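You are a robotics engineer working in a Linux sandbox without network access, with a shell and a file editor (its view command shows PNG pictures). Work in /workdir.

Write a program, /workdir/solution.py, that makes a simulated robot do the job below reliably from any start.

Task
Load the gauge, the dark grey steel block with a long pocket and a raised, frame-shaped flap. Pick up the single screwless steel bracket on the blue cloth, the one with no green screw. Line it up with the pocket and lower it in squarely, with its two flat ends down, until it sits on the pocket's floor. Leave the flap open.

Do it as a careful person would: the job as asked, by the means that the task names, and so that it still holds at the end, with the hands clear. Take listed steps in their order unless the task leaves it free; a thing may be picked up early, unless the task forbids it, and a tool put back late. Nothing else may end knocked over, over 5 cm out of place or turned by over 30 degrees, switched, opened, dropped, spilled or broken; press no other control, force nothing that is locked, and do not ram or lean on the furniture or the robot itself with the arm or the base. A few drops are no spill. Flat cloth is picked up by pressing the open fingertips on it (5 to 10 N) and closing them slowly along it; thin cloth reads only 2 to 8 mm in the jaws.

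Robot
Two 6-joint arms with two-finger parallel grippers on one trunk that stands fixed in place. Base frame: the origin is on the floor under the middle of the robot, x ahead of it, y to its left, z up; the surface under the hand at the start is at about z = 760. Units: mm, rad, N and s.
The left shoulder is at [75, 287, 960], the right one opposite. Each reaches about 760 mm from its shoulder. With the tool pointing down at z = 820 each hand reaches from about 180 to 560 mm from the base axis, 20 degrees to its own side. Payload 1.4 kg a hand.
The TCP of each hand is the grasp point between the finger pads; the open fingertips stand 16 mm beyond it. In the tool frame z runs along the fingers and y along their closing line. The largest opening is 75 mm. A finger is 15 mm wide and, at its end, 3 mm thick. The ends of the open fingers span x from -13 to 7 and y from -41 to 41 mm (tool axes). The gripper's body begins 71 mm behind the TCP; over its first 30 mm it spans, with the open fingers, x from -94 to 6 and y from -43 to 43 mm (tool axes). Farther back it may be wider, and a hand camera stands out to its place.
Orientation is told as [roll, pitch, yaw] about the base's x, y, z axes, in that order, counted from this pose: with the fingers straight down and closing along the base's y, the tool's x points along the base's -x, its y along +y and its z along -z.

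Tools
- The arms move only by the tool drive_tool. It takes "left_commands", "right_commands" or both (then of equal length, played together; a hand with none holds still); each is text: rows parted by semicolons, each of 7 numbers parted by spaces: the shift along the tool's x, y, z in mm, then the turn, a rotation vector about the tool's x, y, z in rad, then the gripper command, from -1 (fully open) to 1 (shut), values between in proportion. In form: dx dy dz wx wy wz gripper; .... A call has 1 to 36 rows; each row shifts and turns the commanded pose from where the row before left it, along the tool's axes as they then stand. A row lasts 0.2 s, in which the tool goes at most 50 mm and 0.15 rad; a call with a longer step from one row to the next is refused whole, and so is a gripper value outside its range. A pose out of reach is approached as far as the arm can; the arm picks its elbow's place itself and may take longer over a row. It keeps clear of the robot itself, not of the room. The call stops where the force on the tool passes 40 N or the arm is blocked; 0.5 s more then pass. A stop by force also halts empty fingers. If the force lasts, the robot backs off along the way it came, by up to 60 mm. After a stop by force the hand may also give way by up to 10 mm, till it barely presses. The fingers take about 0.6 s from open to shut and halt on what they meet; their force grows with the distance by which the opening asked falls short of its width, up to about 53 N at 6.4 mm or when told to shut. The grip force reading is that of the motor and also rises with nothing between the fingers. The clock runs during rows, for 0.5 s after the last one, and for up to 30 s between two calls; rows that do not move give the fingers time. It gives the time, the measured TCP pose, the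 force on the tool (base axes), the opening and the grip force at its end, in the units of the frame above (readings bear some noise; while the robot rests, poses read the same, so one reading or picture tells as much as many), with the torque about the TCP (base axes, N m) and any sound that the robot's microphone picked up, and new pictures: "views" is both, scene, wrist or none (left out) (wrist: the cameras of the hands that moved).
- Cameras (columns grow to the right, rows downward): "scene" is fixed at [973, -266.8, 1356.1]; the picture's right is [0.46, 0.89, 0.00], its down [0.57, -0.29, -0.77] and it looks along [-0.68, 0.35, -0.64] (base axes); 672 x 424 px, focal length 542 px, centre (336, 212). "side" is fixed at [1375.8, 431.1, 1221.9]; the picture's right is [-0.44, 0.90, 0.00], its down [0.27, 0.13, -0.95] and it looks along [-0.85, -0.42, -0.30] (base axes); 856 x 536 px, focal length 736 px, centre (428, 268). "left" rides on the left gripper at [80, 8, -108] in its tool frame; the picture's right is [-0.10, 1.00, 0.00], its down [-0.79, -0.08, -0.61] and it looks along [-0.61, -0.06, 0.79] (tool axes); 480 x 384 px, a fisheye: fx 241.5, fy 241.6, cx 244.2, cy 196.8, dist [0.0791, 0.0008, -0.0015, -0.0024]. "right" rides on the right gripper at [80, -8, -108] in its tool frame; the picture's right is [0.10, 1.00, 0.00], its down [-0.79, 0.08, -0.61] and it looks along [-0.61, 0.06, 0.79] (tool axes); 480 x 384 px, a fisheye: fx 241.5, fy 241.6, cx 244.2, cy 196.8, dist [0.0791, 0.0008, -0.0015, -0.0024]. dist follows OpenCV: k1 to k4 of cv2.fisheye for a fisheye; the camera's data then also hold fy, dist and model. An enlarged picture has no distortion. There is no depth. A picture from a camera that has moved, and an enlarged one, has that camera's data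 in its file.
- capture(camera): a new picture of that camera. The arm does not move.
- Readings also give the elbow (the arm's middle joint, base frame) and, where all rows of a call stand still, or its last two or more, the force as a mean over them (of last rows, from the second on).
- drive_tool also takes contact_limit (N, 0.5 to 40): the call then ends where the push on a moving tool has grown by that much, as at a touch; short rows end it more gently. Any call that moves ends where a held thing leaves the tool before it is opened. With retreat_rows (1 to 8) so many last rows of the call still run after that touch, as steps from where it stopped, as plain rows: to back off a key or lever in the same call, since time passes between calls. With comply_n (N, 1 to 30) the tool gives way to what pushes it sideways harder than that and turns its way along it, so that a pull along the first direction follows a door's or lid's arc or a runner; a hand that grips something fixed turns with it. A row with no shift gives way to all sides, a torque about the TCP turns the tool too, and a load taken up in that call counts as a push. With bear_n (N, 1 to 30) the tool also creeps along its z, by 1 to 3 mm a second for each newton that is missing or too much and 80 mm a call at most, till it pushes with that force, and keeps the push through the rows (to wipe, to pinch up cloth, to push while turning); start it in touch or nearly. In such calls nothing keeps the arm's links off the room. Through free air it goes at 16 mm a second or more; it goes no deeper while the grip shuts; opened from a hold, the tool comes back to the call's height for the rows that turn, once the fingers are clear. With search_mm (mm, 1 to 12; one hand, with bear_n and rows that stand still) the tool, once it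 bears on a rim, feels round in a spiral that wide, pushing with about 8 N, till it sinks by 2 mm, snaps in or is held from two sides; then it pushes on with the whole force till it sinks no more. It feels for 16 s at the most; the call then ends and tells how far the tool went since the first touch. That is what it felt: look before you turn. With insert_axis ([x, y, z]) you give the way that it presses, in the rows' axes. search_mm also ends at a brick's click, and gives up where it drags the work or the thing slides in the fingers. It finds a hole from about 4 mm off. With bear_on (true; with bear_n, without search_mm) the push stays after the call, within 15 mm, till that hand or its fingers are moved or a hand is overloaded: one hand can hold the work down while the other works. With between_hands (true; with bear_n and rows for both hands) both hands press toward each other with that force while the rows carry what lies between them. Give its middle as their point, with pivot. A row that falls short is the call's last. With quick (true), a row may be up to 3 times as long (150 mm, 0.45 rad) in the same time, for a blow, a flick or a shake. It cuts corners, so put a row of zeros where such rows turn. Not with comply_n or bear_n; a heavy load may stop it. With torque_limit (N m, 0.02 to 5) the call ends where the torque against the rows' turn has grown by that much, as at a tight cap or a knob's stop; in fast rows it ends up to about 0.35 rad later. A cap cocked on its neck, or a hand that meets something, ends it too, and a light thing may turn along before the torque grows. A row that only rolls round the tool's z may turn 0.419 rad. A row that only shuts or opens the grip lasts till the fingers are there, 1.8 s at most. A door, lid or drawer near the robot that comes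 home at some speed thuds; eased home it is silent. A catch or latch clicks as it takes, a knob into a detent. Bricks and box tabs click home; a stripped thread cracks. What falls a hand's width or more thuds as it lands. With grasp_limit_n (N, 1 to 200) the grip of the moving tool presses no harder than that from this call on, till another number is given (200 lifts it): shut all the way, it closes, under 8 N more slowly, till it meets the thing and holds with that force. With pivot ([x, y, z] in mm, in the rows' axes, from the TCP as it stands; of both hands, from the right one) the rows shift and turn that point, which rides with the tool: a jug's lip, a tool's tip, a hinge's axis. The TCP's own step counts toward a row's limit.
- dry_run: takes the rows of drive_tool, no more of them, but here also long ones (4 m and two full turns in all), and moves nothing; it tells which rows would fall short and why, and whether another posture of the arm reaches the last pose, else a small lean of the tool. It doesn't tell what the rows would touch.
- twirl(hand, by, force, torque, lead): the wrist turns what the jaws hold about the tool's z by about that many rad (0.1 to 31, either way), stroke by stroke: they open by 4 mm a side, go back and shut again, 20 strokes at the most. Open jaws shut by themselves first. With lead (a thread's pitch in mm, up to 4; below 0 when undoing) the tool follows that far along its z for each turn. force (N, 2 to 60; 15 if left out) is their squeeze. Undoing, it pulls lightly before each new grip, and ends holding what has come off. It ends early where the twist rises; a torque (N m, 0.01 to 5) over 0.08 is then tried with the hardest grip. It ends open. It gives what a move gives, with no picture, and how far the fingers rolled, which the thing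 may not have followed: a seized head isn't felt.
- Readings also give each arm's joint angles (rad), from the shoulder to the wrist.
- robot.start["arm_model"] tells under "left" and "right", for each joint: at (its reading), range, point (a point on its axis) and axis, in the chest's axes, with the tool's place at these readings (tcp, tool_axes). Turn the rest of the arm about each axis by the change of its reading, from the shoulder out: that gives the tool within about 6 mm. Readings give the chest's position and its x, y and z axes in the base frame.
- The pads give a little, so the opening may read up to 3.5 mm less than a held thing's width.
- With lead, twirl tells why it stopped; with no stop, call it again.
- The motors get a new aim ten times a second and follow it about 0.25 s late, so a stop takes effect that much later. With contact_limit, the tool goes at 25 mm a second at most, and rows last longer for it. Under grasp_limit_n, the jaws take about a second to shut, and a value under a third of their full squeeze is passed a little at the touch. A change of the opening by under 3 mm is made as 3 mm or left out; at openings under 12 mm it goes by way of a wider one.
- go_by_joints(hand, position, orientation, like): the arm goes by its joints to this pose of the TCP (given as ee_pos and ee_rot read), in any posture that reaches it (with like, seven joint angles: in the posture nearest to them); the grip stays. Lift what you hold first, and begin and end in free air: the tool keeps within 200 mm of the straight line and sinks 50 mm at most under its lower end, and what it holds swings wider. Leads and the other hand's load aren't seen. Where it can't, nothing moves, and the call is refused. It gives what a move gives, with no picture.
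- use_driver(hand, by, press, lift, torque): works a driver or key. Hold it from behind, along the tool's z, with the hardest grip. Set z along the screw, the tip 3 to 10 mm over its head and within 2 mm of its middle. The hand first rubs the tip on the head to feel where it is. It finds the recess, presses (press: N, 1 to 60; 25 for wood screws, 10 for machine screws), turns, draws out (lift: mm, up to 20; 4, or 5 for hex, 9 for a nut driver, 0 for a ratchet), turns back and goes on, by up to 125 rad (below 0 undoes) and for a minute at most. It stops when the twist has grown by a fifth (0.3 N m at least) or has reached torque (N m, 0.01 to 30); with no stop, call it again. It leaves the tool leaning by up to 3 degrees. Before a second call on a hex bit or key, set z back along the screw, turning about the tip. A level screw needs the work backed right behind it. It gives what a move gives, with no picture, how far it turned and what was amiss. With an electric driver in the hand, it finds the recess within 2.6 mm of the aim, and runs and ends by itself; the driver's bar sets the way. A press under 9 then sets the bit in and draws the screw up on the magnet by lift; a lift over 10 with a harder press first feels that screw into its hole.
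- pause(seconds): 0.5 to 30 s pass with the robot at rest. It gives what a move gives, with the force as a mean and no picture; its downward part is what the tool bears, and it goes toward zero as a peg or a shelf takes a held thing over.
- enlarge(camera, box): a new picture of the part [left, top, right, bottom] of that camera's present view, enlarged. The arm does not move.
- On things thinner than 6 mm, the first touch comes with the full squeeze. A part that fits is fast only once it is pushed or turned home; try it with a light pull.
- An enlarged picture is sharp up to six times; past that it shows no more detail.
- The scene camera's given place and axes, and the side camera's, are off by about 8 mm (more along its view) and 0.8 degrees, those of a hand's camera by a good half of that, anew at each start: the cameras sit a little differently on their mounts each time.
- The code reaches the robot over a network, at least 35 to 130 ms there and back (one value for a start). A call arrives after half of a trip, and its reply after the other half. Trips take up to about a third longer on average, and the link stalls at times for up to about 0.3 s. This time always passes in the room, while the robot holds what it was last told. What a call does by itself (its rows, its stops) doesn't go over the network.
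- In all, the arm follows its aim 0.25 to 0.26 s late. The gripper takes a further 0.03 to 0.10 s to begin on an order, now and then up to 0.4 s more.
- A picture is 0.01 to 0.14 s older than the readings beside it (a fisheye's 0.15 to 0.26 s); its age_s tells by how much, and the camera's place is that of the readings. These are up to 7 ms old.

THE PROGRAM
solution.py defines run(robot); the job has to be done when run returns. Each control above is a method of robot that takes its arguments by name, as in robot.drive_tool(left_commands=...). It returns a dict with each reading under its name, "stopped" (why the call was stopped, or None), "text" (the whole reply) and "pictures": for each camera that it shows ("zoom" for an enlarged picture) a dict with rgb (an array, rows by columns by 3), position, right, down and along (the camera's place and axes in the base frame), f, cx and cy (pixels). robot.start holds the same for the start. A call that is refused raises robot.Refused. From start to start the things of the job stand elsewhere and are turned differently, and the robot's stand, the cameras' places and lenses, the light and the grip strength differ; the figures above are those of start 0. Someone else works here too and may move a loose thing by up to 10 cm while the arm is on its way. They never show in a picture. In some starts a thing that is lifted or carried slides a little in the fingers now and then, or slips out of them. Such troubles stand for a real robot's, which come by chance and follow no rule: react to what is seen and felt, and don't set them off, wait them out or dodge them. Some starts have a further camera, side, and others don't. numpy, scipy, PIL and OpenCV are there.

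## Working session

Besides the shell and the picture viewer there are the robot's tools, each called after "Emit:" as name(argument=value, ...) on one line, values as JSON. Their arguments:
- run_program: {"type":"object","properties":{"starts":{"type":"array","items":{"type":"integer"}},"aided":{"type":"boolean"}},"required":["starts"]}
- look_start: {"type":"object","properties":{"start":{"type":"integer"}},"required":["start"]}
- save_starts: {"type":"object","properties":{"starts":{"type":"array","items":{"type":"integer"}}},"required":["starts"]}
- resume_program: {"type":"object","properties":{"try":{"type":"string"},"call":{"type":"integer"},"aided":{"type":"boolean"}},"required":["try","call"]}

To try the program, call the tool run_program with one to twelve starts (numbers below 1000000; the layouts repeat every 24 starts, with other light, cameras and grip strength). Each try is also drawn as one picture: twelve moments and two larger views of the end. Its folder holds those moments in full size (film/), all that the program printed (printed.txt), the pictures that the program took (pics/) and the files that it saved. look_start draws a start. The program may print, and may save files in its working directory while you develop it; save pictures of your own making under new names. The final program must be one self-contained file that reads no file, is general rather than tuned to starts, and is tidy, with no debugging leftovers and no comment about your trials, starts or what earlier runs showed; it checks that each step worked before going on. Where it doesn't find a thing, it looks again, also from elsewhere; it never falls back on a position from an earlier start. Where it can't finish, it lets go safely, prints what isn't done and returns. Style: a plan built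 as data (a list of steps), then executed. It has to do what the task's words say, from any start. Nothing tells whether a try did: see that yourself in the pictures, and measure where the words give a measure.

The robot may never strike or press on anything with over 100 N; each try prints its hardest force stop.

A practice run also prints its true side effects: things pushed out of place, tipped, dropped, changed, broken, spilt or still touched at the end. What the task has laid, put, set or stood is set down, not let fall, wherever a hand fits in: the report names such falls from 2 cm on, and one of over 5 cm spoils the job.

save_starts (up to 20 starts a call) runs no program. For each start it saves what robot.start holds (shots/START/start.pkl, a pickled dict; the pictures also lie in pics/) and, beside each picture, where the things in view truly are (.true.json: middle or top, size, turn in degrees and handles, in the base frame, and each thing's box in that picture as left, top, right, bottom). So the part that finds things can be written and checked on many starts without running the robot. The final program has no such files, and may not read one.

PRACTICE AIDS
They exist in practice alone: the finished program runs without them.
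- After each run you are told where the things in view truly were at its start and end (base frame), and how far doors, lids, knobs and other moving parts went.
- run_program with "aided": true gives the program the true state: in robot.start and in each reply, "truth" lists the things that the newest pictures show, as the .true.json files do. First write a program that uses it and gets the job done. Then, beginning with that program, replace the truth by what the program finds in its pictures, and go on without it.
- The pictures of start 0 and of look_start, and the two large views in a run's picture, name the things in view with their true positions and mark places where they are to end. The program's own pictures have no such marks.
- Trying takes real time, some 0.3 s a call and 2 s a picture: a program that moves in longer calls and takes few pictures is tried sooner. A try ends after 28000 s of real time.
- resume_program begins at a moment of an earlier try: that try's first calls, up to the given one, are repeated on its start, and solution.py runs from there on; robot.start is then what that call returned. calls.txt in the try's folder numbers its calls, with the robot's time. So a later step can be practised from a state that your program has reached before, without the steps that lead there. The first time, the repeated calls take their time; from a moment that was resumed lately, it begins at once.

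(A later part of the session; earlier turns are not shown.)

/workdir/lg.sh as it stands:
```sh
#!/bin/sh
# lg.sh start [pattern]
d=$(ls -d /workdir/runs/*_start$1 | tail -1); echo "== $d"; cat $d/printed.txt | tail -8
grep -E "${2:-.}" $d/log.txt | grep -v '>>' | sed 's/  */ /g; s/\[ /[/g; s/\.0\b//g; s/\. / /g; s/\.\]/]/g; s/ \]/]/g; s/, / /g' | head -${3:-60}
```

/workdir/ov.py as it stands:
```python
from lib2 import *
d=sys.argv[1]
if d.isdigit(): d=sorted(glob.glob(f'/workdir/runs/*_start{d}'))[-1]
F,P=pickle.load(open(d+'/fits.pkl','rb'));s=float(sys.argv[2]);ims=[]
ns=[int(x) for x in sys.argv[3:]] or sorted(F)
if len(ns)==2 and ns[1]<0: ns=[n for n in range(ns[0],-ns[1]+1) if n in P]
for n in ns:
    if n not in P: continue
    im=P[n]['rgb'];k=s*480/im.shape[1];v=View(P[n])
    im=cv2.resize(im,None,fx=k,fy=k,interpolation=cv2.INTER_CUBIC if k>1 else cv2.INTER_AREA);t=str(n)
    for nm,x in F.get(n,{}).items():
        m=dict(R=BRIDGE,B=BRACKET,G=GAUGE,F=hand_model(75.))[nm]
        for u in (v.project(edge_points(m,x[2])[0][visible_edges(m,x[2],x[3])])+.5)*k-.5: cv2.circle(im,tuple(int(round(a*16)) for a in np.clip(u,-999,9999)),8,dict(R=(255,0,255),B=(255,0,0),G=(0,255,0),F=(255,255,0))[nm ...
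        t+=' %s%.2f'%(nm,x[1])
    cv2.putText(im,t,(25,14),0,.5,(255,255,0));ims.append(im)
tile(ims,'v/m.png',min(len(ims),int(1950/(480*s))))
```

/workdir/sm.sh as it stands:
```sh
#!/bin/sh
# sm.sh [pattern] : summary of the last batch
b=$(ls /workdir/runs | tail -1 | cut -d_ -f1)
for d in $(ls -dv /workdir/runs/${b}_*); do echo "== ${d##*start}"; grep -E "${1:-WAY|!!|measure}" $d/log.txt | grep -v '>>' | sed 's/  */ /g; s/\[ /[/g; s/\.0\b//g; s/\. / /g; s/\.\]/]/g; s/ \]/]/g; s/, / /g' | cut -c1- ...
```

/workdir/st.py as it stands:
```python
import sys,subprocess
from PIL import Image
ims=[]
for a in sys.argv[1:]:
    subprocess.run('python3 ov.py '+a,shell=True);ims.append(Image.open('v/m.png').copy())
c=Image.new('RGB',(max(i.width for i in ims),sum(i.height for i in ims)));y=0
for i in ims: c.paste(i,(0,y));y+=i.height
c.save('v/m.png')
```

Emit:
run_program(starts=[2,3,5,6,9,11,14,17,19,20,21,22], aided=true)

```text
start 2: the program ran to its end; ended at 148 s after 104 calls; force stops 0; side effects: none; picture: runs/015_start2/film.png
truly, at the start (base frame, mm): screwless steel bracket middle [583.0, 50.0, 770.0], turned -78.0 degrees; pocket of the gauge top [507.0, -241.0, 769.0], turned 138.0 degrees; flap of the gauge middle [484.0, -266.0, 821.0], turned to 100.0 degrees (shut 0.0, open 100.0); steel pocket gauge middle [510.0, -238.0, 772.0], turned 138.0 degrees; brown liner paper middle [470.0, 400.0, 760.0], its own corners [[607.0, 239.0, 760.0], [583.0, 578.0, 760.0], [333.0, 561.0, 760.0], [357.0, 222.0, 760.0]], 100% lying open
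truly, at the end (base frame, mm): screwless steel bracket middle [507.0, -241.0, 780.0], turned -42.0 degrees; pocket of the gauge top [507.0, -241.0, 769.0], turned 138.0 degrees; flap of the gauge middle [485.0, -266.0, 821.0], turned to 100.0 degrees (shut 0.0, open 100.0); brown liner paper middle [470.0, 400.0, 760.0], its own corners [[607.0, 239.0, 760.0], [583.0, 578.0, 760.0], [333.0, 561.0, 760.0], [357.0, 222.0, 760.0]], 100% lying open; steel pocket gauge middle [510.0, -238.0, 772.0], turned 138.0 degrees; cream rag middle [590.0, -543.0, 777.0], its own corners [[583.0, -566.0, 761.0], [499.0, -557.0, 779.0], [583.0, -414.0, 761.0], [674.0, -553.0, 761.0]], 35% lying open
truly, parts that move: flap of the gauge turns from 0 (shut) to 100 (open) degrees: 100 at the start, 100 to 100 on the way, 100 at the end

start 3: the program ran to its end; ended at 167 s after 118 calls; force stops 0; side effects: none; picture: runs/015_start3/film.png
truly, at the start (base frame, mm): screwless steel bracket middle [502.0, -68.0, 770.0], turned -115.0 degrees; pocket of the gauge top [480.0, -208.0, 769.0], turned 32.0 degrees; flap of the gauge middle [462.0, -179.0, 821.0], turned to 100.0 degrees (shut 0.0, open 100.0); steel pocket gauge middle [482.0, -211.0, 772.0], turned 32.0 degrees; brown liner paper middle [470.0, 350.0, 760.0], its own corners [[607.0, 189.0, 760.0], [583.0, 528.0, 760.0], [333.0, 511.0, 760.0], [357.0, 172.0, 760.0]], 100% lying open
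truly, at the end (base frame, mm): screwless steel bracket middle [480.0, -208.0, 780.0], turned 32.0 degrees; pocket of the gauge top [480.0, -208.0, 769.0], turned 32.0 degrees; brown liner paper middle [470.0, 350.0, 760.0], its own corners [[607.0, 189.0, 760.0], [583.0, 528.0, 760.0], [333.0, 511.0, 760.0], [357.0, 172.0, 760.0]], 100% lying open; flap of the gauge middle [462.0, -179.0, 821.0], turned to 100.0 degrees (shut 0.0, open 100.0); steel pocket gauge middle [482.0, -211.0, 772.0], turned 32.0 degrees; cream rag middle [590.0, -593.0, 777.0], its own corners [[583.0, -616.0, 761.0], [499.0, -607.0, 779.0], [583.0, -464.0, 761.0], [674.0, -603.0, 761.0]], 35% lying open
truly, parts that move: flap of the gauge turns from 0 (shut) to 100 (open) degrees: 100 at the start, 100 to 100 on the way, 100 at the end

start 5: the program ran to its end; ended at 208 s after 148 calls; force stops 0; side effects: none; picture: runs/015_start5/film.png
truly, at the start (base frame, mm): screwless steel bracket middle [445.0, 124.0, 770.0], turned -162.0 degrees; pocket of the gauge top [410.0, 9.0, 769.0], turned -30.0 degrees; flap of the gauge middle [427.0, 39.0, 821.0], turned to 100.0 degrees (shut 0.0, open 100.0); steel pocket gauge middle [408.0, 6.0, 772.0], turned -30.0 degrees; brown liner paper middle [420.0, 450.0, 760.0], its own corners [[556.0, 289.0, 760.0], [533.0, 629.0, 760.0], [283.0, 611.0, 760.0], [307.0, 272.0, 760.0]], 100% lying open
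truly, at the end (base frame, mm): screwless steel bracket middle [410.0, 9.0, 780.0], turned -30.0 degrees; pocket of the gauge top [410.0, 9.0, 769.0], turned -30.0 degrees; brown liner paper middle [420.0, 450.0, 760.0], its own corners [[556.0, 289.0, 760.0], [533.0, 629.0, 760.0], [283.0, 611.0, 760.0], [307.0, 272.0, 760.0]], 100% lying open; cream rag middle [540.0, -493.0, 777.0], its own corners [[533.0, -516.0, 761.0], [449.0, -506.0, 779.0], [533.0, -363.0, 761.0], [624.0, -503.0, 761.0]], 35% lying open; flap of the gauge middle [427.0, 38.0, 821.0], turned to 100.0 degrees (shut 0.0, open 100.0)
truly, parts that move: flap of the gauge turns from 0 (shut) to 100 (open) degrees: 100 at the start, 100 to 100 on the way, 100 at the end
could not lower it to the pocket's floor: this hold does not reach into the pocket

start 6: the program ran to its end; ended at 239 s after 162 calls; force stops 0; side effects: none; picture: runs/015_start6/film.png
truly, at the start (base frame, mm): screwless steel bracket middle [430.0, 66.0, 770.0], turned 161.0 degrees; pocket of the gauge top [454.0, -38.0, 769.0], turned 19.0 degrees; flap of the gauge middle [443.0, -6.0, 821.0], turned to 100.0 degrees (shut 0.0, open 100.0); steel pocket gauge middle [455.0, -42.0, 772.0], turned 19.0 degrees; brown liner paper middle [470.0, 400.0, 760.0], its own corners [[607.0, 239.0, 760.0], [583.0, 578.0, 760.0], [333.0, 561.0, 760.0], [357.0, 222.0, 760.0]], 100% lying open
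truly, at the end (base frame, mm): screwless steel bracket middle [454.0, -38.0, 780.0], turned 19.0 degrees; pocket of the gauge top [454.0, -38.0, 769.0], turned 19.0 degrees; brown liner paper middle [470.0, 400.0, 760.0], its own corners [[607.0, 239.0, 760.0], [583.0, 578.0, 760.0], [333.0, 561.0, 760.0], [357.0, 222.0, 760.0]], 100% lying open; cream rag middle [590.0, -543.0, 777.0], its own corners [[583.0, -566.0, 761.0], [499.0, -557.0, 779.0], [583.0, -414.0, 761.0], [674.0, -553.0, 761.0]], 35% lying open; flap of the gauge middle [443.0, -6.0, 821.0], turned to 100.0 degrees (shut 0.0, open 100.0); steel pocket gauge middle [455.0, -42.0, 772.0], turned 19.0 degrees
truly, parts that move: flap of the gauge turns from 0 (shut) to 100 (open) degrees: 100 at the start, 100 to 100 on the way, 100 at the end
could not pick up the bracket: the bracket is not where it was

start 9: the program ran to its end; ended at 165 s after 109 calls; force stops 0; side effects: gauge flap was changed; picture: runs/015_start9/film.png
truly, at the start (base frame, mm): screwless steel bracket middle [661.0, 149.0, 770.0], turned -179.0 degrees; pocket of the gauge top [478.0, -163.0, 769.0], turned 120.0 degrees; flap of the gauge middle [449.0, -180.0, 821.0], turned to 100.0 degrees (shut 0.0, open 100.0); steel pocket gauge middle [482.0, -161.0, 772.0], turned 120.0 degrees; brown liner paper middle [420.0, 450.0, 760.0], its own corners [[556.0, 289.0, 760.0], [533.0, 629.0, 760.0], [283.0, 611.0, 760.0], [307.0, 272.0, 760.0]], 100% lying open
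truly, at the end (base frame, mm): screwless steel bracket middle [433.0, -9.0, 770.0], turned 121.0 degrees; pocket of the gauge top [478.0, -163.0, 769.0], turned 120.0 degrees; flap of the gauge middle [491.0, -155.0, 778.0], turned to -0.0 degrees (shut 0.0, open 100.0); steel pocket gauge middle [482.0, -161.0, 772.0], turned 120.0 degrees; brown liner paper middle [420.0, 450.0, 760.0], its own corners [[556.0, 289.0, 760.0], [533.0, 629.0, 760.0], [283.0, 611.0, 760.0], [307.0, 272.0, 760.0]], 100% lying open; cream rag middle [540.0, -493.0, 777.0], its own corners [[533.0, -516.0, 761.0], [449.0, -506.0, 779.0], [533.0, -363.0, 761.0], [624.0, -503.0, 761.0]], 35% lying open
truly, parts that move: flap of the gauge turns from 0 (shut) to 100 (open) degrees: 100 at the start, -0 to 100 on the way, -0 at the end
could not line it up with the pocket: the gauge is not where it was
could not look at the gauge: the gauge is not where it was
could not look at the gauge: the gauge is not where it was
could not look at the gauge: the gauge is not where it was
could not look at the gauge: the gauge is not where it was

start 11: the program ran to its end; ended at 966 s after 433 calls; force stops 0; side effects: none; picture: runs/015_start11/film.png
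truly, at the start (base frame, mm): screwless steel bracket middle [652.0, 79.0, 770.0], turned 177.0 degrees; pocket of the gauge top [516.0, -188.0, 769.0], turned -91.0 degrees; flap of the gauge middle [550.0, -188.0, 821.0], turned to 100.0 degrees (shut 0.0, open 100.0); steel pocket gauge middle [512.0, -188.0, 772.0], turned -91.0 degrees; brown liner paper middle [420.0, 400.0, 760.0], its own corners [[557.0, 239.0, 760.0], [533.0, 578.0, 760.0], [283.0, 561.0, 760.0], [307.0, 222.0, 760.0]], 100% lying open
truly, at the end (base frame, mm): screwless steel bracket middle [516.0, -187.0, 780.0], turned -91.0 degrees; pocket of the gauge top [516.0, -188.0, 769.0], turned -91.0 degrees; brown liner paper middle [420.0, 400.0, 760.0], its own corners [[557.0, 239.0, 760.0], [533.0, 578.0, 760.0], [283.0, 561.0, 760.0], [307.0, 222.0, 760.0]], 100% lying open; cream rag middle [540.0, -543.0, 777.0], its own corners [[533.0, -566.0, 761.0], [449.0, -557.0, 779.0], [533.0, -414.0, 761.0], [624.0, -553.0, 761.0]], 35% lying open; flap of the gauge middle [550.0, -188.0, 821.0], turned to 100.0 degrees (shut 0.0, open 100.0); steel pocket gauge middle [512.0, -188.0, 772.0], turned -91.0 degrees
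truly, parts that move: flap of the gauge turns from 0 (shut) to 100 (open) degrees: 100 at the start, 100 to 100 on the way, 100 at the end
could not lower it to the pocket's floor: the bracket would not enter the pocket

start 14: the program ran to its end; ended at 343 s after 225 calls; force stops 0; side effects: none; picture: runs/015_start14/film.png
truly, at the start (base frame, mm): screwless steel bracket middle [693.0, 105.0, 770.0], turned 123.0 degrees; pocket of the gauge top [668.0, -115.0, 769.0], turned -104.0 degrees; steel pocket gauge middle [664.0, -114.0, 772.0], turned -104.0 degrees; brown liner paper middle [470.0, 450.0, 760.0], its own corners [[607.0, 289.0, 760.0], [583.0, 628.0, 760.0], [333.0, 611.0, 760.0], [357.0, 272.0, 760.0]], 100% lying open; flap of the gauge middle [701.0, -123.0, 821.0], turned to 100.0 degrees (shut 0.0, open 100.0)
truly, at the end (base frame, mm): screwless steel bracket middle [668.0, -115.0, 780.0], turned 76.0 degrees; pocket of the gauge top [668.0, -115.0, 769.0], turned -104.0 degrees; brown liner paper middle [470.0, 450.0, 760.0], its own corners [[607.0, 289.0, 760.0], [583.0, 628.0, 760.0], [333.0, 611.0, 760.0], [357.0, 272.0, 760.0]], 100% lying open; cream rag middle [590.0, -493.0, 777.0], its own corners [[583.0, -516.0, 761.0], [499.0, -507.0, 779.0], [583.0, -364.0, 761.0], [674.0, -503.0, 761.0]], 35% lying open
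truly, parts that move: flap of the gauge turns from 0 (shut) to 100 (open) degrees: 100 at the start, 100 to 100 on the way, 100 at the end
could not pick up the bracket: the bracket needs another grip
could not pick up the bracket: the bracket needs another grip
could not pick up the bracket: the bracket needs another grip
could not pick up the bracket: the bracket is not where it was

start 17: the program ran to its end; ended at 94 s after 79 calls; force stops 0; side effects: none; picture: runs/015_start17/film.png
truly, at the start (base frame, mm): screwless steel bracket middle [487.0, -17.0, 770.0], turned -98.0 degrees; pocket of the gauge top [346.0, -228.0, 769.0], turned 53.0 degrees; flap of the gauge middle [319.0, -208.0, 821.0], turned to 100.0 degrees (shut 0.0, open 100.0); steel pocket gauge middle [349.0, -230.0, 772.0], turned 53.0 degrees; brown liner paper middle [370.0, 450.0, 760.0], its own corners [[507.0, 289.0, 760.0], [483.0, 628.0, 760.0], [233.0, 611.0, 760.0], [257.0, 272.0, 760.0]], 100% lying open; cream rag middle [490.0, -493.0, 777.0], its own corners [[483.0, -516.0, 761.0], [399.0, -507.0, 779.0], [483.0, -364.0, 761.0], [574.0, -503.0, 761.0]], 35% lying open
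truly, at the end (base frame, mm): screwless steel bracket middle [346.0, -228.0, 780.0], turned -127.0 degrees; pocket of the gauge top [346.0, -228.0, 769.0], turned 53.0 degrees; flap of the gauge middle [319.0, -208.0, 821.0], turned to 100.0 degrees (shut 0.0, open 100.0); brown liner paper middle [370.0, 450.0, 760.0], its own corners [[507.0, 289.0, 760.0], [483.0, 628.0, 760.0], [233.0, 611.0, 760.0], [257.0, 272.0, 760.0]], 100% lying open; steel pocket gauge middle [349.0, -230.0, 772.0], turned 53.0 degrees; cream rag middle [490.0, -493.0, 777.0], its own corners [[483.0, -516.0, 761.0], [399.0, -507.0, 779.0], [483.0, -364.0, 761.0], [574.0, -503.0, 761.0]], 35% lying open
truly, parts that move: flap of the gauge turns from 0 (shut) to 100 (open) degrees: 100 at the start, 100 to 100 on the way, 100 at the end

start 19: the program ran to its end; ended at 308 s after 169 calls; force stops 0; side effects: reject tipped; gauge flap was changed; picture: runs/015_start19/film.png
truly, at the start (base frame, mm): screwless steel bracket middle [407.0, 118.0, 770.0], turned 6.0 degrees; pocket of the gauge top [401.0, -61.0, 769.0], turned -76.0 degrees; flap of the gauge middle [434.0, -53.0, 821.0], turned to 100.0 degrees (shut 0.0, open 100.0); steel pocket gauge middle [397.0, -62.0, 772.0], turned -76.0 degrees; brown liner paper middle [420.0, 400.0, 760.0], its own corners [[557.0, 239.0, 760.0], [533.0, 578.0, 760.0], [283.0, 561.0, 760.0], [307.0, 222.0, 760.0]], 100% lying open
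truly, at the end (base frame, mm): screwless steel bracket middle [582.0, -112.0, 774.0], turned -60.0 degrees; pocket of the gauge top [401.0, -61.0, 769.0], turned -76.0 degrees; steel pocket gauge middle [397.0, -62.0, 772.0], turned -76.0 degrees; flap of the gauge middle [387.0, -65.0, 778.0], turned to -0.0 degrees (shut 0.0, open 100.0); brown liner paper middle [420.0, 400.0, 760.0], its own corners [[557.0, 239.0, 760.0], [533.0, 578.0, 760.0], [283.0, 561.0, 760.0], [307.0, 222.0, 760.0]], 100% lying open; cream rag middle [540.0, -543.0, 777.0], its own corners [[533.0, -566.0, 761.0], [449.0, -557.0, 779.0], [533.0, -414.0, 761.0], [624.0, -553.0, 761.0]], 35% lying open
truly, parts that move: flap of the gauge turns from 0 (shut) to 100 (open) degrees: 100 at the start, -0 to 100 on the way, -0 at the end
could not line it up with the pocket: the gauge is not where it was
could not lower it to the pocket's floor: the gauge is not where it was
could not set it down for a better grip: the right hand stopped: it fell short
could not set it down for a better grip: the bracket has shifted in the fingers
could not find the gauge and the bracket: the right hand stopped: it fell short

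start 20: the program ran to its end; ended at 146 s after 109 calls; force stops 0; side effects: none; picture: runs/015_start20/film.png
truly, at the start (base frame, mm): screwless steel bracket middle [620.0, 82.0, 770.0], turned -46.0 degrees; pocket of the gauge top [578.0, -127.0, 769.0], turned -54.0 degrees; flap of the gauge middle [606.0, -107.0, 821.0], turned to 100.0 degrees (shut 0.0, open 100.0); steel pocket gauge middle [575.0, -129.0, 772.0], turned -54.0 degrees; brown liner paper middle [420.0, 350.0, 760.0], its own corners [[557.0, 189.0, 760.0], [533.0, 528.0, 760.0], [283.0, 511.0, 760.0], [307.0, 172.0, 760.0]], 100% lying open
truly, at the end (base frame, mm): screwless steel bracket middle [578.0, -127.0, 780.0], turned -54.0 degrees; pocket of the gauge top [578.0, -127.0, 769.0], turned -54.0 degrees; brown liner paper middle [420.0, 350.0, 760.0], its own corners [[557.0, 189.0, 760.0], [533.0, 528.0, 760.0], [283.0, 511.0, 760.0], [307.0, 172.0, 760.0]], 100% lying open; cream rag middle [540.0, -593.0, 777.0], its own corners [[533.0, -616.0, 761.0], [449.0, -607.0, 779.0], [533.0, -464.0, 761.0], [624.0, -603.0, 761.0]], 35% lying open; steel pocket gauge middle [575.0, -129.0, 772.0], turned -54.0 degrees
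truly, parts that move: flap of the gauge turns from 0 (shut) to 100 (open) degrees: 100 at the start, 100 to 100 on the way, 100 at the end

start 21: the program ran to its end; ended at 109 s after 83 calls; force stops 0; side effects: none; picture: runs/015_start21/film.png
truly, at the start (base frame, mm): screwless steel bracket middle [494.0, 116.0, 770.0], turned -68.0 degrees; pocket of the gauge top [499.0, -152.0, 769.0], turned -63.0 degrees; brown liner paper middle [420.0, 400.0, 760.0], its own corners [[557.0, 239.0, 760.0], [533.0, 578.0, 760.0], [283.0, 561.0, 760.0], [307.0, 222.0, 760.0]], 100% lying open; flap of the gauge middle [529.0, -137.0, 821.0], turned to 100.0 degrees (shut 0.0, open 100.0); steel pocket gauge middle [495.0, -154.0, 772.0], turned -63.0 degrees
truly, at the end (base frame, mm): screwless steel bracket middle [499.0, -152.0, 780.0], turned -63.0 degrees; pocket of the gauge top [499.0, -152.0, 769.0], turned -63.0 degrees; brown liner paper middle [420.0, 400.0, 760.0], its own corners [[557.0, 239.0, 760.0], [533.0, 578.0, 760.0], [283.0, 561.0, 760.0], [307.0, 222.0, 760.0]], 100% lying open; cream rag middle [540.0, -543.0, 777.0], its own corners [[533.0, -566.0, 761.0], [449.0, -557.0, 779.0], [533.0, -414.0, 761.0], [624.0, -553.0, 761.0]], 35% lying open; steel pocket gauge middle [495.0, -154.0, 772.0], turned -63.0 degrees; flap of the gauge middle [529.0, -137.0, 821.0], turned to 100.0 degrees (shut 0.0, open 100.0)
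truly, parts that move: flap of the gauge turns from 0 (shut) to 100 (open) degrees: 100 at the start, 100 to 100 on the way, 100 at the end
could not pick up the bracket: the bracket is not where it was

start 22: the program ran to its end; ended at 309 s after 234 calls; force stops 0; side effects: none; picture: runs/015_start22/film.png
truly, at the start (base frame, mm): screwless steel bracket middle [446.0, 86.0, 770.0], turned 99.0 degrees; pocket of the gauge top [422.0, -218.0, 769.0], turned -47.0 degrees; flap of the gauge middle [447.0, -195.0, 821.0], turned to 100.0 degrees (shut 0.0, open 100.0); steel pocket gauge middle [419.0, -221.0, 772.0], turned -47.0 degrees; brown liner paper middle [420.0, 350.0, 760.0], its own corners [[557.0, 189.0, 760.0], [533.0, 528.0, 760.0], [283.0, 511.0, 760.0], [307.0, 172.0, 760.0]], 100% lying open
truly, at the end (base frame, mm): screwless steel bracket middle [422.0, -218.0, 780.0], turned 133.0 degrees; pocket of the gauge top [422.0, -218.0, 769.0], turned -47.0 degrees; brown liner paper middle [420.0, 350.0, 760.0], its own corners [[557.0, 189.0, 760.0], [533.0, 528.0, 760.0], [283.0, 511.0, 760.0], [307.0, 172.0, 760.0]], 100% lying open; flap of the gauge middle [447.0, -195.0, 821.0], turned to 100.0 degrees (shut 0.0, open 100.0); steel pocket gauge middle [419.0, -221.0, 772.0], turned -47.0 degrees; cream rag middle [540.0, -593.0, 777.0], its own corners [[533.0, -616.0, 761.0], [449.0, -607.0, 779.0], [533.0, -464.0, 761.0], [624.0, -603.0, 761.0]], 35% lying open
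truly, parts that move: flap of the gauge turns from 0 (shut) to 100 (open) degrees: 100 at the start, 100 to 100 on the way, 100 at the end
could not line it up with the pocket: the right hand stopped: it fell short
could not pick up the bracket: the bracket needs another grip
could not pick up the bracket: the bracket is not where it was
```

```bash
cd /workdir && ./sm.sh 'WAY|!!|measure' 14
```

```text
== 2
98 WAY True r w12 -1 -1 ease 0.52 -000011122334555
102 measure G0.97/403 B0.90/331 [0.56 -0.36 -5.45 0.49 0.25 179.92]
== 3
112 WAY True r w12 1 -1 ease 0.55 -000011223345555
116 measure G0.96/402 B0.98/368 [-0.29 -0.29 -5.67 -0.17 -0.13 0.09]
== 5
45 !! lower_in Setback('this hold does not reach into the pocket') ([401 -18 806] 148 12 [785 828])
142 WAY True l w12 1 -1 ease 0.47 -0001112233345555
146 measure G0.96/377 B0.96/303 [-0.67 -0.19 -5.87 -0.24 -0.21 -0.02]
== 6
53 !! pick_up Setback('the bracket is not where it was') ([403 52 770] -40 0 [760 781])
156 WAY True r w12 1 1 ease 0.37 -00000111223345555
160 measure G0.94/384 B0.95/359 [-0.15 0.2 -5.63 0.55 -0.15 0.05]
== 9
67 !! line_up Setback('the gauge is not where it was') ([439 -181 810] 123 3 [797 823])
88 !! look_over Setback('the gauge is not where it was') ([433 -9 770] 121 0 [760 780])
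95 !! look_over Setback('the gauge is not where it was') ([433 -9 770] 121 0 [760 780])
102 !! look_over Setback('the gauge is not where it was') ([433 -9 770] 121 0 [760 780])
109 !! look_over Setback('the gauge is not where it was') ([433 -9 770] 121 0 [760 780])
== 11
139 WAY False r w12 -1 -1 ease 0.41 -0000000001112222333344444444
206 WAY False r w12 -1 -1 ease 0.41 -00000000111222222233333344444444
241 WAY False r w12 -1 -1 ease 0.43 -0000000000000000
308 WAY False r w12 -1 -1 ease 0.28 -00000000111122233334444455555555
347 WAY False r w12 -1 -1 ease 0.40 -000000000011111111
348 !! lower_in Setback('the bracket would not enter the pocket') ([511 -188 794] -91 7 [780 809])
427 WAY True r w67 -1 1 ease 0.72 -000000011223345555
431 measure G0.88/488 B0.88/383 [-0.36 -0.5 -5.25 -0.91 -0.26 -0.15]
== 14
57 !! pick_up Setback('the bracket needs another grip') ([557 40 770] 119 0 [760 780])
66 !! pick_up Setback('the bracket needs another grip') ([557 40 770] 119 0 [760 780])
75 !! pick_up Setback('the bracket needs another grip') ([557 40 770] 119 0 [760 780])
87 !! pick_up Setback('the bracket is not where it was') ([617 42 770] 116 0 [760 780])
180 WAY False r w67 -1 -1 ease 0.17 -000111223
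219 WAY True r w67 -1 -1 ease 0.08 -000000111223345555
223 measure G0.96/592 B0.97/393 [-0.16 -0.54 -5.86 0.13 0.03 179.91]
== 17
73 WAY True r w12 1 -1 ease 0.69 -0000111223345555
77 measure G1.00/374 B0.93/365 [-0.05 -0.28 -5.93 0.36 0.1 180]
== 19
31 !! line_up Setback('the gauge is not where it was') ([444 -45 808] -73 1 [797 820])
121 WAY False r w12 -1 1 ease 0.77 -0000000000000000
124 !! feel_way_in Setback('the gauge is not where it was') ([387 -61 796] 102 12 [781 811])
124 !! lower_in Setback('the gauge is not where it was') ([387 -61 796] 102 12 [781 811])
152 !! set_down Setback('the right hand stopped: it fell short') ([368 148 770] -21 0 [760 781])
166 !! set_down Setback('the bracket has shifted in the fingers') ([578 -117 785] -59 73 [760 809])
169 !! recover Setback('the right hand stopped: it fell short') ([582 -112 774] -60 105 [755 792])
== 20
103 WAY True r w67 -1 1 ease 0.43 -000011223345555
107 measure G0.90/475 B0.97/407 [-0.3 -0.38 -5.69 0.45 0.09 -0.04]
== 21
16 !! pick_up Setback('the bracket is not where it was') ([417 61 770] -65 0 [760 780])
77 WAY True r w67 1 1 ease 0.81 -000111223345555
81 measure G0.94/518 B1.00/416 [0.33 -0.12 -5.94 0.68 0.03 -0.01]
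== 22
26 !! line_up Setback('the right hand stopped: it fell short') ([311 -147 809] 121 1 [798 819])
50 !! pick_up Setback('the bracket needs another grip') ([356 -43 770] 163 0 [760 780])
65 !! pick_up Setback('the bracket is not where it was') ([390 -103 770] 164 0 [760 780])
185 WAY False r w12 1 1 ease 0.81 -000000011122233455555555
228 WAY True r w12 1 1 ease 0.84 -00000000111223345555
232 measure G0.98/489 B0.92/359 [-0.09 -0.29 -5.93 0.3 0.19 179.99]
```

```bash
cd /workdir && ./lg.sh 9 '.' 50; ./lg.sh 19 'sight|jaws|afar|plan |!!|<<|play' 40
```

```text
== /workdir/runs/015_start9
could not line it up with the pocket: the gauge is not where it was
could not look at the gauge: the gauge is not where it was
could not look at the gauge: the gauge is not where it was
could not look at the gauge: the gauge is not where it was
could not look at the gauge: the gauge is not where it was
2 afar G0.77/321 [466 -166 -58]
4 afar B1.00/429 [652 147 -179]
 plan look at the gauge ['right' '[12 -1 28 174 12 179]']
 plan pick up the bracket ['left' 'grip w12 [-8 -0 26 0 -48 180] cost 0.51']
 plan set it down for a better grip ['left' '[390 0 760 0 0 180]']
 plan pick up the bracket ['right' 'grip w12 [-12 1 28 6 -12 179] cost 0.30']
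 plan G [466.36 -166.41 775 0 0 -57.81] B [651.77 146.61 760 0 0 -179.41]
5 << make_plan cpu 1.5 ([661 149 770] -179 0 [760 780])
9 cal F0.91/151 [79.8 -8 -109.8 -38.1 -0.6 84.2]
10 sight right G0.92/507 [12.6 9.8 176.1] bias [-0.6 -0.4 5.1]
10 << look_over cpu 2.9 ([661 149 770] -179 0 [760 780])
14 cal F0.90/152 [81.5 9.9 -111 -37.5 0.1 95.7]
15 sight left B0.99/268 [6.7 -7.2 1.1] bias [-14.5 0.3 4.2]
18 sight left B0.96/327 [-0.5 -0.9 0.1] bias [-14.9 0.6 4.2]
21 sight left B0.98/363 [0.1 0.6 -0.1] bias [-14.2 0.6 4.3]
25 jaws B0.99/352 [0.1 -0 -0 0.1 0 0.1] 32.4
28 jaws B0.99/247 [-0.7 0.1 2.2 0.2 0.1 0.1] 10.5
28 << pick_up cpu 1.6 ([656 151 790] -179 2 [778 802])
30 jaws B0.92/233 [-0.1 -0 0 -0 0 -0] 10.5
43 << set_down cpu 0.1 ([402 13 770] 179 0 [760 780])
46 sight right G0.95/378 [-2.5 5.2 1.6] bias [-4.3 -3.8 2.2]
47 sight right B0.94/409 [9.7 25.6 -1.2] bias [-4.1 -3.6 2.3]
50 sight right B1.00/418 [-0 0.6 -0] bias [-4.1 -3.8 2.3]
53 sight right B0.99/402 [0.1 -0.5 -0] bias [-3.9 -3.9 2.3]
56 jaws B0.95/388 [0.2 0.3 0 0 -0.1 0] 31.8
59 jaws B0.98/277 [-0.5 0.1 0.3 0.1 0 0.2] 10.2
59 << pick_up cpu 3.9 ([397 9 795] 179 1 [784 807])
61 afar G0.74/269 [466 -167 -58]
65 play [-13 12]
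66 jaws B0.97/274 [0 0 0.1 -0.1 0.2 0.1] 10.2
67 sight right G0.58/172 None bias [-3.9 -3.9 2.3]
67 !! line_up Setback('the gauge is not where it was') ([439 -181 810] 123 3 [797 823])
67 << recover cpu 0 ([439 -181 810] 123 3 [797 823])
70 afar G0.74/446 [464 -169 120]
 plan set it down for a better grip ['right' '[430 0 760 0 0 120]']
 plan look at the gauge ['right' '[16 -1 28 -174 12 1]']
 plan pick up the bracket ['right' 'grip w12 [-16 1 28 -6 -12 1] cost 0.30']
 plan G [464.01 -168.91 775 0 0 119.79] B [441.06 -180.06 799.79 -0.53 0.1 122.51]
71 << make_plan cpu 1 ([439 -182 810] 123 3 [797 822])
73 jaws B1.00/283 [-0 -0 -0.1 0 0.1 -0.1] 10.2
86 << set_down cpu 0.1 ([433 -9 770] 121 0 [760 780])
88 sight right G0.68/307 None bias [-3.9 -3.9 2.3]
88 !! look_over Setback('the gauge is not where it was') ([433 -9 770] 121 0 [760 780])
88 << recover cpu 0 ([433 -9 770] 121 0 [760 780])
91 afar G0.72/422 [464 -169 120]
93 afar B0.97/429 [420 -13 120]
 plan look at the gauge ['right' '[16 -1 28 -174 12 1]']
 plan pick up the bracket ['right' 'grip w12 [-16 1 28 -6 -12 1] cost 0.30']
 plan G [463.99 -168.85 775 0 0 119.67] B [419.51 -12.59 760 0 0 120.32]
93 << make_plan cpu 1.3 ([433 -9 770] 121 0 [760 780])
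== /workdir/runs/015_start19
could not line it up with the pocket: the gauge is not where it was
could not lower it to the pocket's floor: the gauge is not where it was
could not set it down for a better grip: the right hand stopped: it fell short
could not set it down for a better grip: the bracket has shifted in the fingers
could not find the gauge and the bracket: the right hand stopped: it fell short
2 afar G0.69/248 [419 -50 104]
4 afar B0.93/378 [423 130 6]
 plan look at the gauge ['left' '[18 -1 27 -173 28 3]']
 plan pick up the bracket ['left' 'grip w12 [-18 1 27 -7 -28 3] cost 0.53']
 plan G [419.22 -49.52 775 0 0 104.3] B [423.38 130.08 760 0 0 5.73]
4 << make_plan cpu 1 ([407 118 770] 6 0 [760 780])
9 sight left G0.98/384 [-16.8 -5.8 177.2] bias [2.3 0.6 -2.2]
9 << look_over cpu 2.7 ([407 118 770] 6 0 [760 780])
11 sight left G0.91/430 [-7.3 0.1 0.2] bias [5.1 -0.8 -3.3]
12 sight left B0.93/279 [-15.1 -5.8 -2.5] bias [5.3 -0.6 -3.4]
15 sight left B0.98/404 [-1.2 -2 -0.3] bias [6.1 -0.7 -3.5]
18 sight left B0.97/379 [-0.4 -0.1 0.1] bias [5.8 -0.7 -3.4]
21 jaws B0.98/373 [0.2 -0.2 -0.1 -0.1 0.1 -0] 32
24 jaws B1.00/199 [-1 -0.2 -1.1 -0 0.3 -0] 10.1
24 << pick_up cpu 2 ([403 121 801] 6 1 [790 812])
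26 afar G0.73/262 [419 -50 104]
29 play [-24 16]
30 jaws B1.00/202 [0.1 -0 -0.1 -0.1 -0.1 0.1] 10.1
31 sight left G0.55/159 None bias [5.8 -0.7 -3.4]
31 !! line_up Setback('the gauge is not where it was') ([444 -45 808] -73 1 [797 820])
31 << recover cpu 0 ([444 -45 808] -73 1 [797 820])
33 afar G0.84/335 [411 -52 104]
 plan set it down for a better grip ['left' '[350 120 760 0 0 40]']
 plan look at the gauge ['right' '[-16 0 28 180 12 180]']
 plan pick up the bracket ['right' 'grip w12 [-16 0 28 0 -12 0] cost 0.00']
 plan G [419.09 -49.58 775 0 0 104.27] B [447.14 -41.49 802.78 0.18 -0.33 -75.51]
34 << make_plan cpu 1.2 ([444 -45 808] -73 1 [796 820])
37 jaws B1.00/201 [-0.3 -0 0.1 -0.2 0.1 -0] 10.1
50 << set_down cpu 0.1 ([353 112 770] 42 0 [760 780])
55 sight right G0.82/388 [-23.2 -3 -177.3] bias [0.8 -4.8 5.1]
55 << look_over cpu 4.4 ([353 112 770] 42 0 [760 780])
57 sight right G0.70/205 [7.3 14.4 -1.4] bias [0.8 -1.1 4.9]
58 sight right B0.99/413 [-1.7 10 4.9] bias [-9.5 -3.3 3.1]
61 sight right B0.99/416 [-0.1 1.7 0.2] bias [-8.8 -3.5 3]
64 sight right B0.99/408 [-0.3 0.8 -0.1] bias [-8.7 -3.5 2.9]
69 jaws B0.99/403 [0.3 0.4 0.3 -0 -0.1 0] 32
72 jaws B1.00/200 [-0.2 -0.1 1.3 -0.3 0 -0.1] 10.4
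72 << pick_up cpu 4.9 ([350 109 795] 42 1 [783 806])
82 afar G0.36/307 None
85 play [-16 13]
```

```bash
cd /workdir && python3 st.py "9 1 1 2 61 70" "19 1 1 2 26 33"
```

```text
(no output)
```

View /workdir/v/m.png

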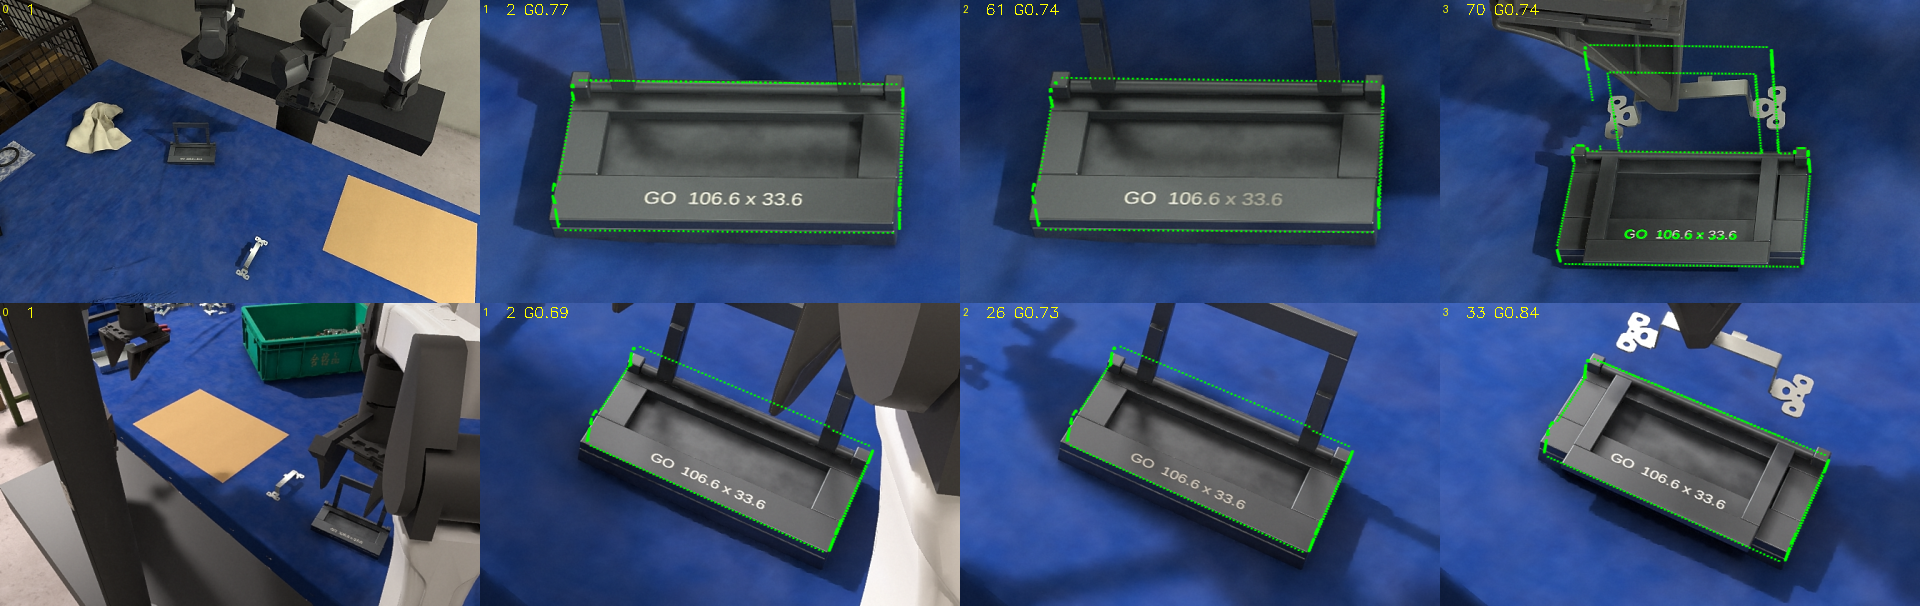

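```bash
cd /workdir && ./lg.sh 11 ' L |plan |play|jaws' 78 | cut -c1-130
```

```text
== /workdir/runs/015_start11
could not lower it to the pocket's floor: the bracket would not enter the pocket
 plan look at the gauge ['right' '[-12 -1 28 -174 12 1]']
 plan pick up the bracket ['left' 'grip w12 [-8 -0 26 0 -48 180] cost 0.51']
 plan set it down for a better grip ['left' '[350 -80 760 0 0 180]']
 plan pick up the bracket ['right' 'grip w12 [-12 -1 28 -6 -12 -179] cost 0.30']
 plan G [501.89 -186.69 775 0 0 -90.53] B [636.92 82.6 760 0 0 177.85]
5 << make_plan cpu 1.4 ([652 79 770] 177 0 [760 780])
31 jaws B0.99/330 [-0.3 -0.3 0.7 -0 -0 0.1] 32.5
36 jaws B1.00/313 [0.5 -0 -1.2 0.2 0 -0.1] 10.4
38 jaws B0.99/312 [-0 0 -0 -0 -0 -0] 10.4
70 jaws B0.88/360 [-0.1 -0 -0.2 -0 -0.1 -0] 31.5
74 jaws B0.99/267 [-0.1 -0.2 -0 -0.5 0.1 -0] 10.3
79 play [-21 -0]
80 jaws B0.86/226 [-0.1 -0.3 -0.1 -0.6 0.3 0.5] 10.3
83 L - G0.70/297 B0.91/243 [2.8 1.4 1.4 17.2 22 3.2] F [0 -3 2] lag [-2 4 10 -6 5 -1] [791 819]
85 L 0 G0.79/295 B0.90/238 [2.5 3 2.9 13.4 17.6 3.2] F [0 0 2] lag [-4 -1 22 -17 3 -3] [789 817]
87 L 0 G0.79/318 B0.89/240 [4.4 0.5 0.5 7.3 12.2 3.5] F [-2 3 -0] lag [-2 -15 5 -3 6 -3] [781 810]
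89 L 0 G0.79/325 B0.91/247 [4.2 1.5 1.4 6.7 11.2 3.7] F [0 -2 -0] lag [-2 2 -1 -4 4 -5] [781 809]
91 L 0 G0.79/316 B0.90/243 [3.7 3.8 3.6 5.9 10.2 4] F [1 -5 -0] lag [-2 9 -4 3 2 -6] [780 809]
93 L 0 G0.78/310 B0.93/253 [4 3.9 4.4 1.1 5.8 3.7] F [1 -5 -0] lag [-1 -1 6 -3 1 -1] [775 804]
95 L 0 G0.76/300 B0.89/236 [4.1 4.1 4.6 -0.3 4.6 3.6] F [0 -1 1] lag [-0 -1 15 -12 0 4] [774 803]
97 L 0 G0.76/299 B0.95/253 [4.1 4.2 4.2 -1.6 3 3.7] F [1 -1 1] lag [-0 -1 20 -15 -2 4] [773 801]
99 L 0 G0.75/297 B0.95/252 [4 4.6 4.5 -1.8 2.7 3.7] F [-0 1 1] lag [1 -1 23 -18 -3 6] [772 801]
101 L 0 G0.76/297 B0.95/252 [3.9 4.5 4.3 -2 2.4 3.7] F [-1 1 3] lag [1 -1 26 -19 -4 7] [772 801]
103 L 1 G0.78/304 B0.97/262 [3.7 4.5 3.6 -2.3 2.4 3.8] F [-0 4 3] lag [10 5 14 -9 -3 7] [772 801]
105 L 1 G0.78/302 B0.89/235 [0.9 3.9 3 -2.6 2.7 3.8] F [1 1 2] lag [11 7 10 -5 -9 4] [772 801]
107 L 1 G0.81/313 B0.91/246 [1 3.9 3.1 -2.6 2.7 3.8] F [2 1 2] lag [13 5 12 -6 -17 0] [772 801]
109 L 2 G0.80/290 B0.91/246 [1.2 3.8 3.8 -2.8 0.2 4] F [-1 5 1] lag [6 -9 14 -5 -35 -3] [772 799]
111 L 2 G0.70/261 B0.89/236 [1.2 3.8 4 -2.8 -1.4 4] F [-0 5 3] lag [7 -7 15 -6 -37 1] [772 798]
113 L 2 G0.71/262 B0.89/235 [1.2 3.7 4 -2.8 -1.7 4] F [1 4 3] lag [7 -2 14 -4 -39 4] [772 797]
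115 L 2 G0.75/274 B0.89/231 [1.2 3.7 3.9 -2.8 -2.2 3.9] F [0 1 2] lag [9 3 7 4 -36 5] [772 797]
117 L 3 G0.75/267 B0.85/221 [1.1 3.4 3.2 -2.9 -2.5 3.9] F [1 3 1] lag [10 2 15 6 -35 7] [772 797]
119 L 3 G0.72/258 B0.86/223 [1.1 3.4 3.4 -3.6 -2.8 4.6] F [0 3 1] lag [10 4 13 16 -35 10] [772 797]
121 L 3 G0.68/195 B0.95/237 [1.7 -0.5 0.2 -4.2 -2.9 3.9] F [2 -2 1] lag [8 8 5 18 -31 14] [770 795]
123 L 3 G0.73/250 B0.94/228 [1.1 -0.5 -0 -4.7 -4.2 3.6] F [1 -2 1] lag [8 8 6 15 -32 16] [770 795]
125 L 4 G0.71/246 B0.92/216 [1.2 0.1 -0 -4.6 -4.1 2.9] F [1 0 3] lag [7 12 7 8 -30 14] [770 794]
127 L 4 G0.72/248 B0.87/203 [1.1 0 -0 -4.8 -4.1 2.7] F [2 -3 2] lag [7 11 12 2 -29 11] [770 794]
129 L 4 G0.72/252 B0.93/224 [1.2 0.1 0.1 -4.7 -4.2 2.6] F [1 2 4] lag [7 10 16 -7 -26 12] [770 793]
131 L 4 G0.74/258 B0.93/226 [1.2 0.1 0.1 -4.7 -4.3 2.6] F [1 2 3] lag [8 8 22 -17 -24 11] [770 793]
133 L 4 G0.70/248 B0.94/227 [1.2 0.1 0.2 -4.8 -4.3 2.6] F [3 -3 3] lag [8 7 24 -20 -23 13] [770 793]
135 L 4 G0.70/247 B0.94/232 [1.2 0.1 0.3 -4.8 -4.3 2.6] F [1 3 3] lag [8 10 20 -20 -23 12] [770 793]
137 L 4 G0.71/250 B0.93/233 [1.2 0.2 0.3 -4.8 -4.4 2.7] F [1 3 4] lag [8 11 19 -20 -23 12] [770 793]
139 L 4 G0.72/249 B0.91/220 [1.1 0.4 0.2 -5 -4.5 2.7] F [2 0 5] lag [8 11 18 -20 -23 12] [770 793]
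142 L - G0.78/280 B0.93/250 [1.1 1.4 1.6 15.1 18.1 3.5] F [-0 3 -1] lag [4 -25 16 -7 7 5] [789 816]
144 L 0 G0.72/261 B0.91/246 [2.3 2.1 2.2 14.2 18 3.7] F [1 -0 1] lag [3 -1 11 -8 9 5] [788 816]
146 L 0 G0.77/277 B0.94/256 [2.1 2.4 2.5 12 15.8 3.7] F [-0 -3 1] lag [4 2 10 -8 13 4] [786 813]
148 L 0 G0.79/303 B0.88/237 [3.6 2.4 2.4 8.3 13.7 3.6] F [1 -3 0] lag [-0 4 7 -8 3 5] [783 811]
150 L 0 G0.71/285 B0.88/241 [2 2.2 2.4 4.3 9.1 3.5] F [-1 5 0] lag [-0 -2 16 -12 3 3] [779 807]
152 L 0 G0.70/284 B0.91/246 [1.5 3.9 4.1 3.7 8.3 3.7] F [-0 -0 1] lag [-1 -2 23 -18 1 1] [778 806]
154 L 0 G0.77/290 B0.89/238 [2.9 2.8 2.9 1.1 5.6 3.7] F [-0 1 1] lag [-3 0 19 -17 -0 1] [776 804]
156 L 0 G0.78/305 B0.90/242 [3.1 3.2 3.2 -0.8 3.5 3.7] F [-0 -1 1] lag [-4 4 15 -13 -1 0] [774 802]
158 L 0 G0.77/298 B0.94/254 [4 2.8 2.7 -2.2 2.2 3.6] F [0 -2 2] lag [-2 6 14 -14 -1 0] [772 800]
160 L 1 G0.76/296 B0.95/256 [4 2.9 2.7 -2.2 2.2 3.6] F [2 -3 2] lag [4 9 7 -12 3 7] [773 800]
162 L 1 G0.81/305 B0.87/239 [1 2.3 1.8 -2.4 2.1 3.6] F [2 -4 2] lag [9 13 -0 -8 3 8] [772 800]
164 L 1 G0.73/283 B0.88/240 [1.1 2.4 1.9 -2.5 2.9 3.7] F [3 -3 3] lag [11 11 0 -11 -2 8] [772 801]
166 L 2 G0.78/276 B0.88/242 [1.3 2.8 2.4 -2.5 0.9 3.8] F [0 4 1] lag [4 -6 9 -18 -24 0] [772 799]
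168 L 2 G0.68/249 B0.85/231 [1.2 2.9 2.8 -2.7 -0.7 3.8] F [-1 5 1] lag [4 -16 17 -23 -32 1] [772 798]
170 L 2 G0.75/267 B0.88/235 [1.2 2.9 2.7 -2.4 -1.9 3.7] F [-1 3 0] lag [6 -14 17 -21 -29 -0] [772 797]
172 L 2 G0.72/263 B0.87/236 [1.2 2.9 2.7 -2.4 -1.9 3.7] F [0 4 0] lag [8 -12 18 -22 -28 0] [772 797]
174 L 2 G0.74/262 B0.85/229 [1.2 2.9 2.8 -2.5 -2 3.7] F [1 4 1] lag [10 -10 18 -21 -26 3] [772 797]
176 L 2 G0.71/255 B0.85/229 [1.1 2.8 2.8 -2.5 -2 3.7] F [1 3 1] lag [12 -8 18 -20 -26 4] [772 797]
178 L 2 G0.71/251 B0.84/226 [1.2 2.8 2.8 -2.7 -2.1 3.8] F [1 2 1] lag [12 -2 14 -15 -26 5] [772 797]
180 L 3 G0.74/262 B0.86/233 [1.2 2.8 2.9 -2.7 -2.1 3.9] F [1 3 2] lag [11 -0 17 -9 -29 6] [772 797]
182 L 3 G0.73/258 B0.85/226 [1.1 2.8 2.5 -2.9 -2.4 3.9] F [2 3 2] lag [11 3 15 -2 -31 8] [772 797]
184 L 3 G0.76/267 B0.85/227 [1.1 2.6 2.6 -3 -2.6 4] F [1 2 2] lag [10 6 12 8 -31 8] [772 797]
186 L 3 G0.74/262 B0.87/231 [1.1 2.3 2.1 -3 -2.7 4] F [2 1 2] lag [10 8 10 16 -31 9] [772 797]
188 L 3 G0.72/205 B0.92/223 [0.8 -0.6 -0.1 -4.5 -4.4 3.5] F [1 1 1] lag [10 7 11 10 -26 16] [771 795]
190 L 3 G0.73/246 B0.96/240 [1.3 0 0.2 -5.5 -3.8 3.9] F [0 2 1] lag [10 5 8 16 -23 14] [770 795]
192 L 4 G0.74/252 B0.93/228 [1.3 -0.2 0.2 -5.2 -4 3.2] F [1 -5 1] lag [6 12 4 15 -32 14] [770 794]
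194 L 4 G0.73/254 B0.94/229 [1.4 0.3 0.2 -4.9 -3.9 2.7] F [0 0 2] lag [5 8 15 1 -32 10] [770 793]
196 L 4 G0.70/244 B0.92/228 [1.3 0.3 0.3 -5 -4.1 2.6] F [1 -2 3] lag [4 8 19 -6 -31 10] [770 793]
198 L 4 G0.70/247 B0.93/231 [1.3 0.4 0.3 -5 -4.3 2.7] F [-0 3 4] lag [3 10 17 -9 -33 7] [770 793]
200 L 4 G0.70/246 B0.93/232 [1.2 0.5 0.3 -5 -4.4 2.7] F [-0 3 3] lag [4 10 18 -13 -30 7] [770 793]
202 L 4 G0.68/235 B0.91/224 [1.2 0.7 0.2 -4.8 -3.9 2.5] F [1 -2 4] lag [5 10 18 -15 -25 11] [770 793]
204 L 4 G0.72/250 B0.93/231 [1.2 0.7 0.3 -4.8 -4.3 2.7] F [-1 4 4] lag [4 12 15 -13 -27 7] [770 793]
206 L 4 G0.70/243 B0.90/220 [1.2 0.8 0.6 -4.9 -4.3 2.7] F [2 -3 3] lag [4 11 18 -16 -26 8] [770 793]
209 L - G0.73/260 B0.90/240 [1.8 1.3 1.4 14.9 18.1 3.6] F [-1 5 -0] lag [4 -20 7 -4 7 4] [789 815]
211 L 0 G0.73/266 B0.91/244 [2.7 2.9 2.8 14.4 18.6 3.9] F [1 -2 0] lag [4 3 3 -1 7 4] [788 816]
213 L 0 G0.77/278 B0.95/260 [2.9 1.4 1.9 11.7 15.5 3.2] F [2 -4 0] lag [2 3 3 -3 5 2] [785 813]
```

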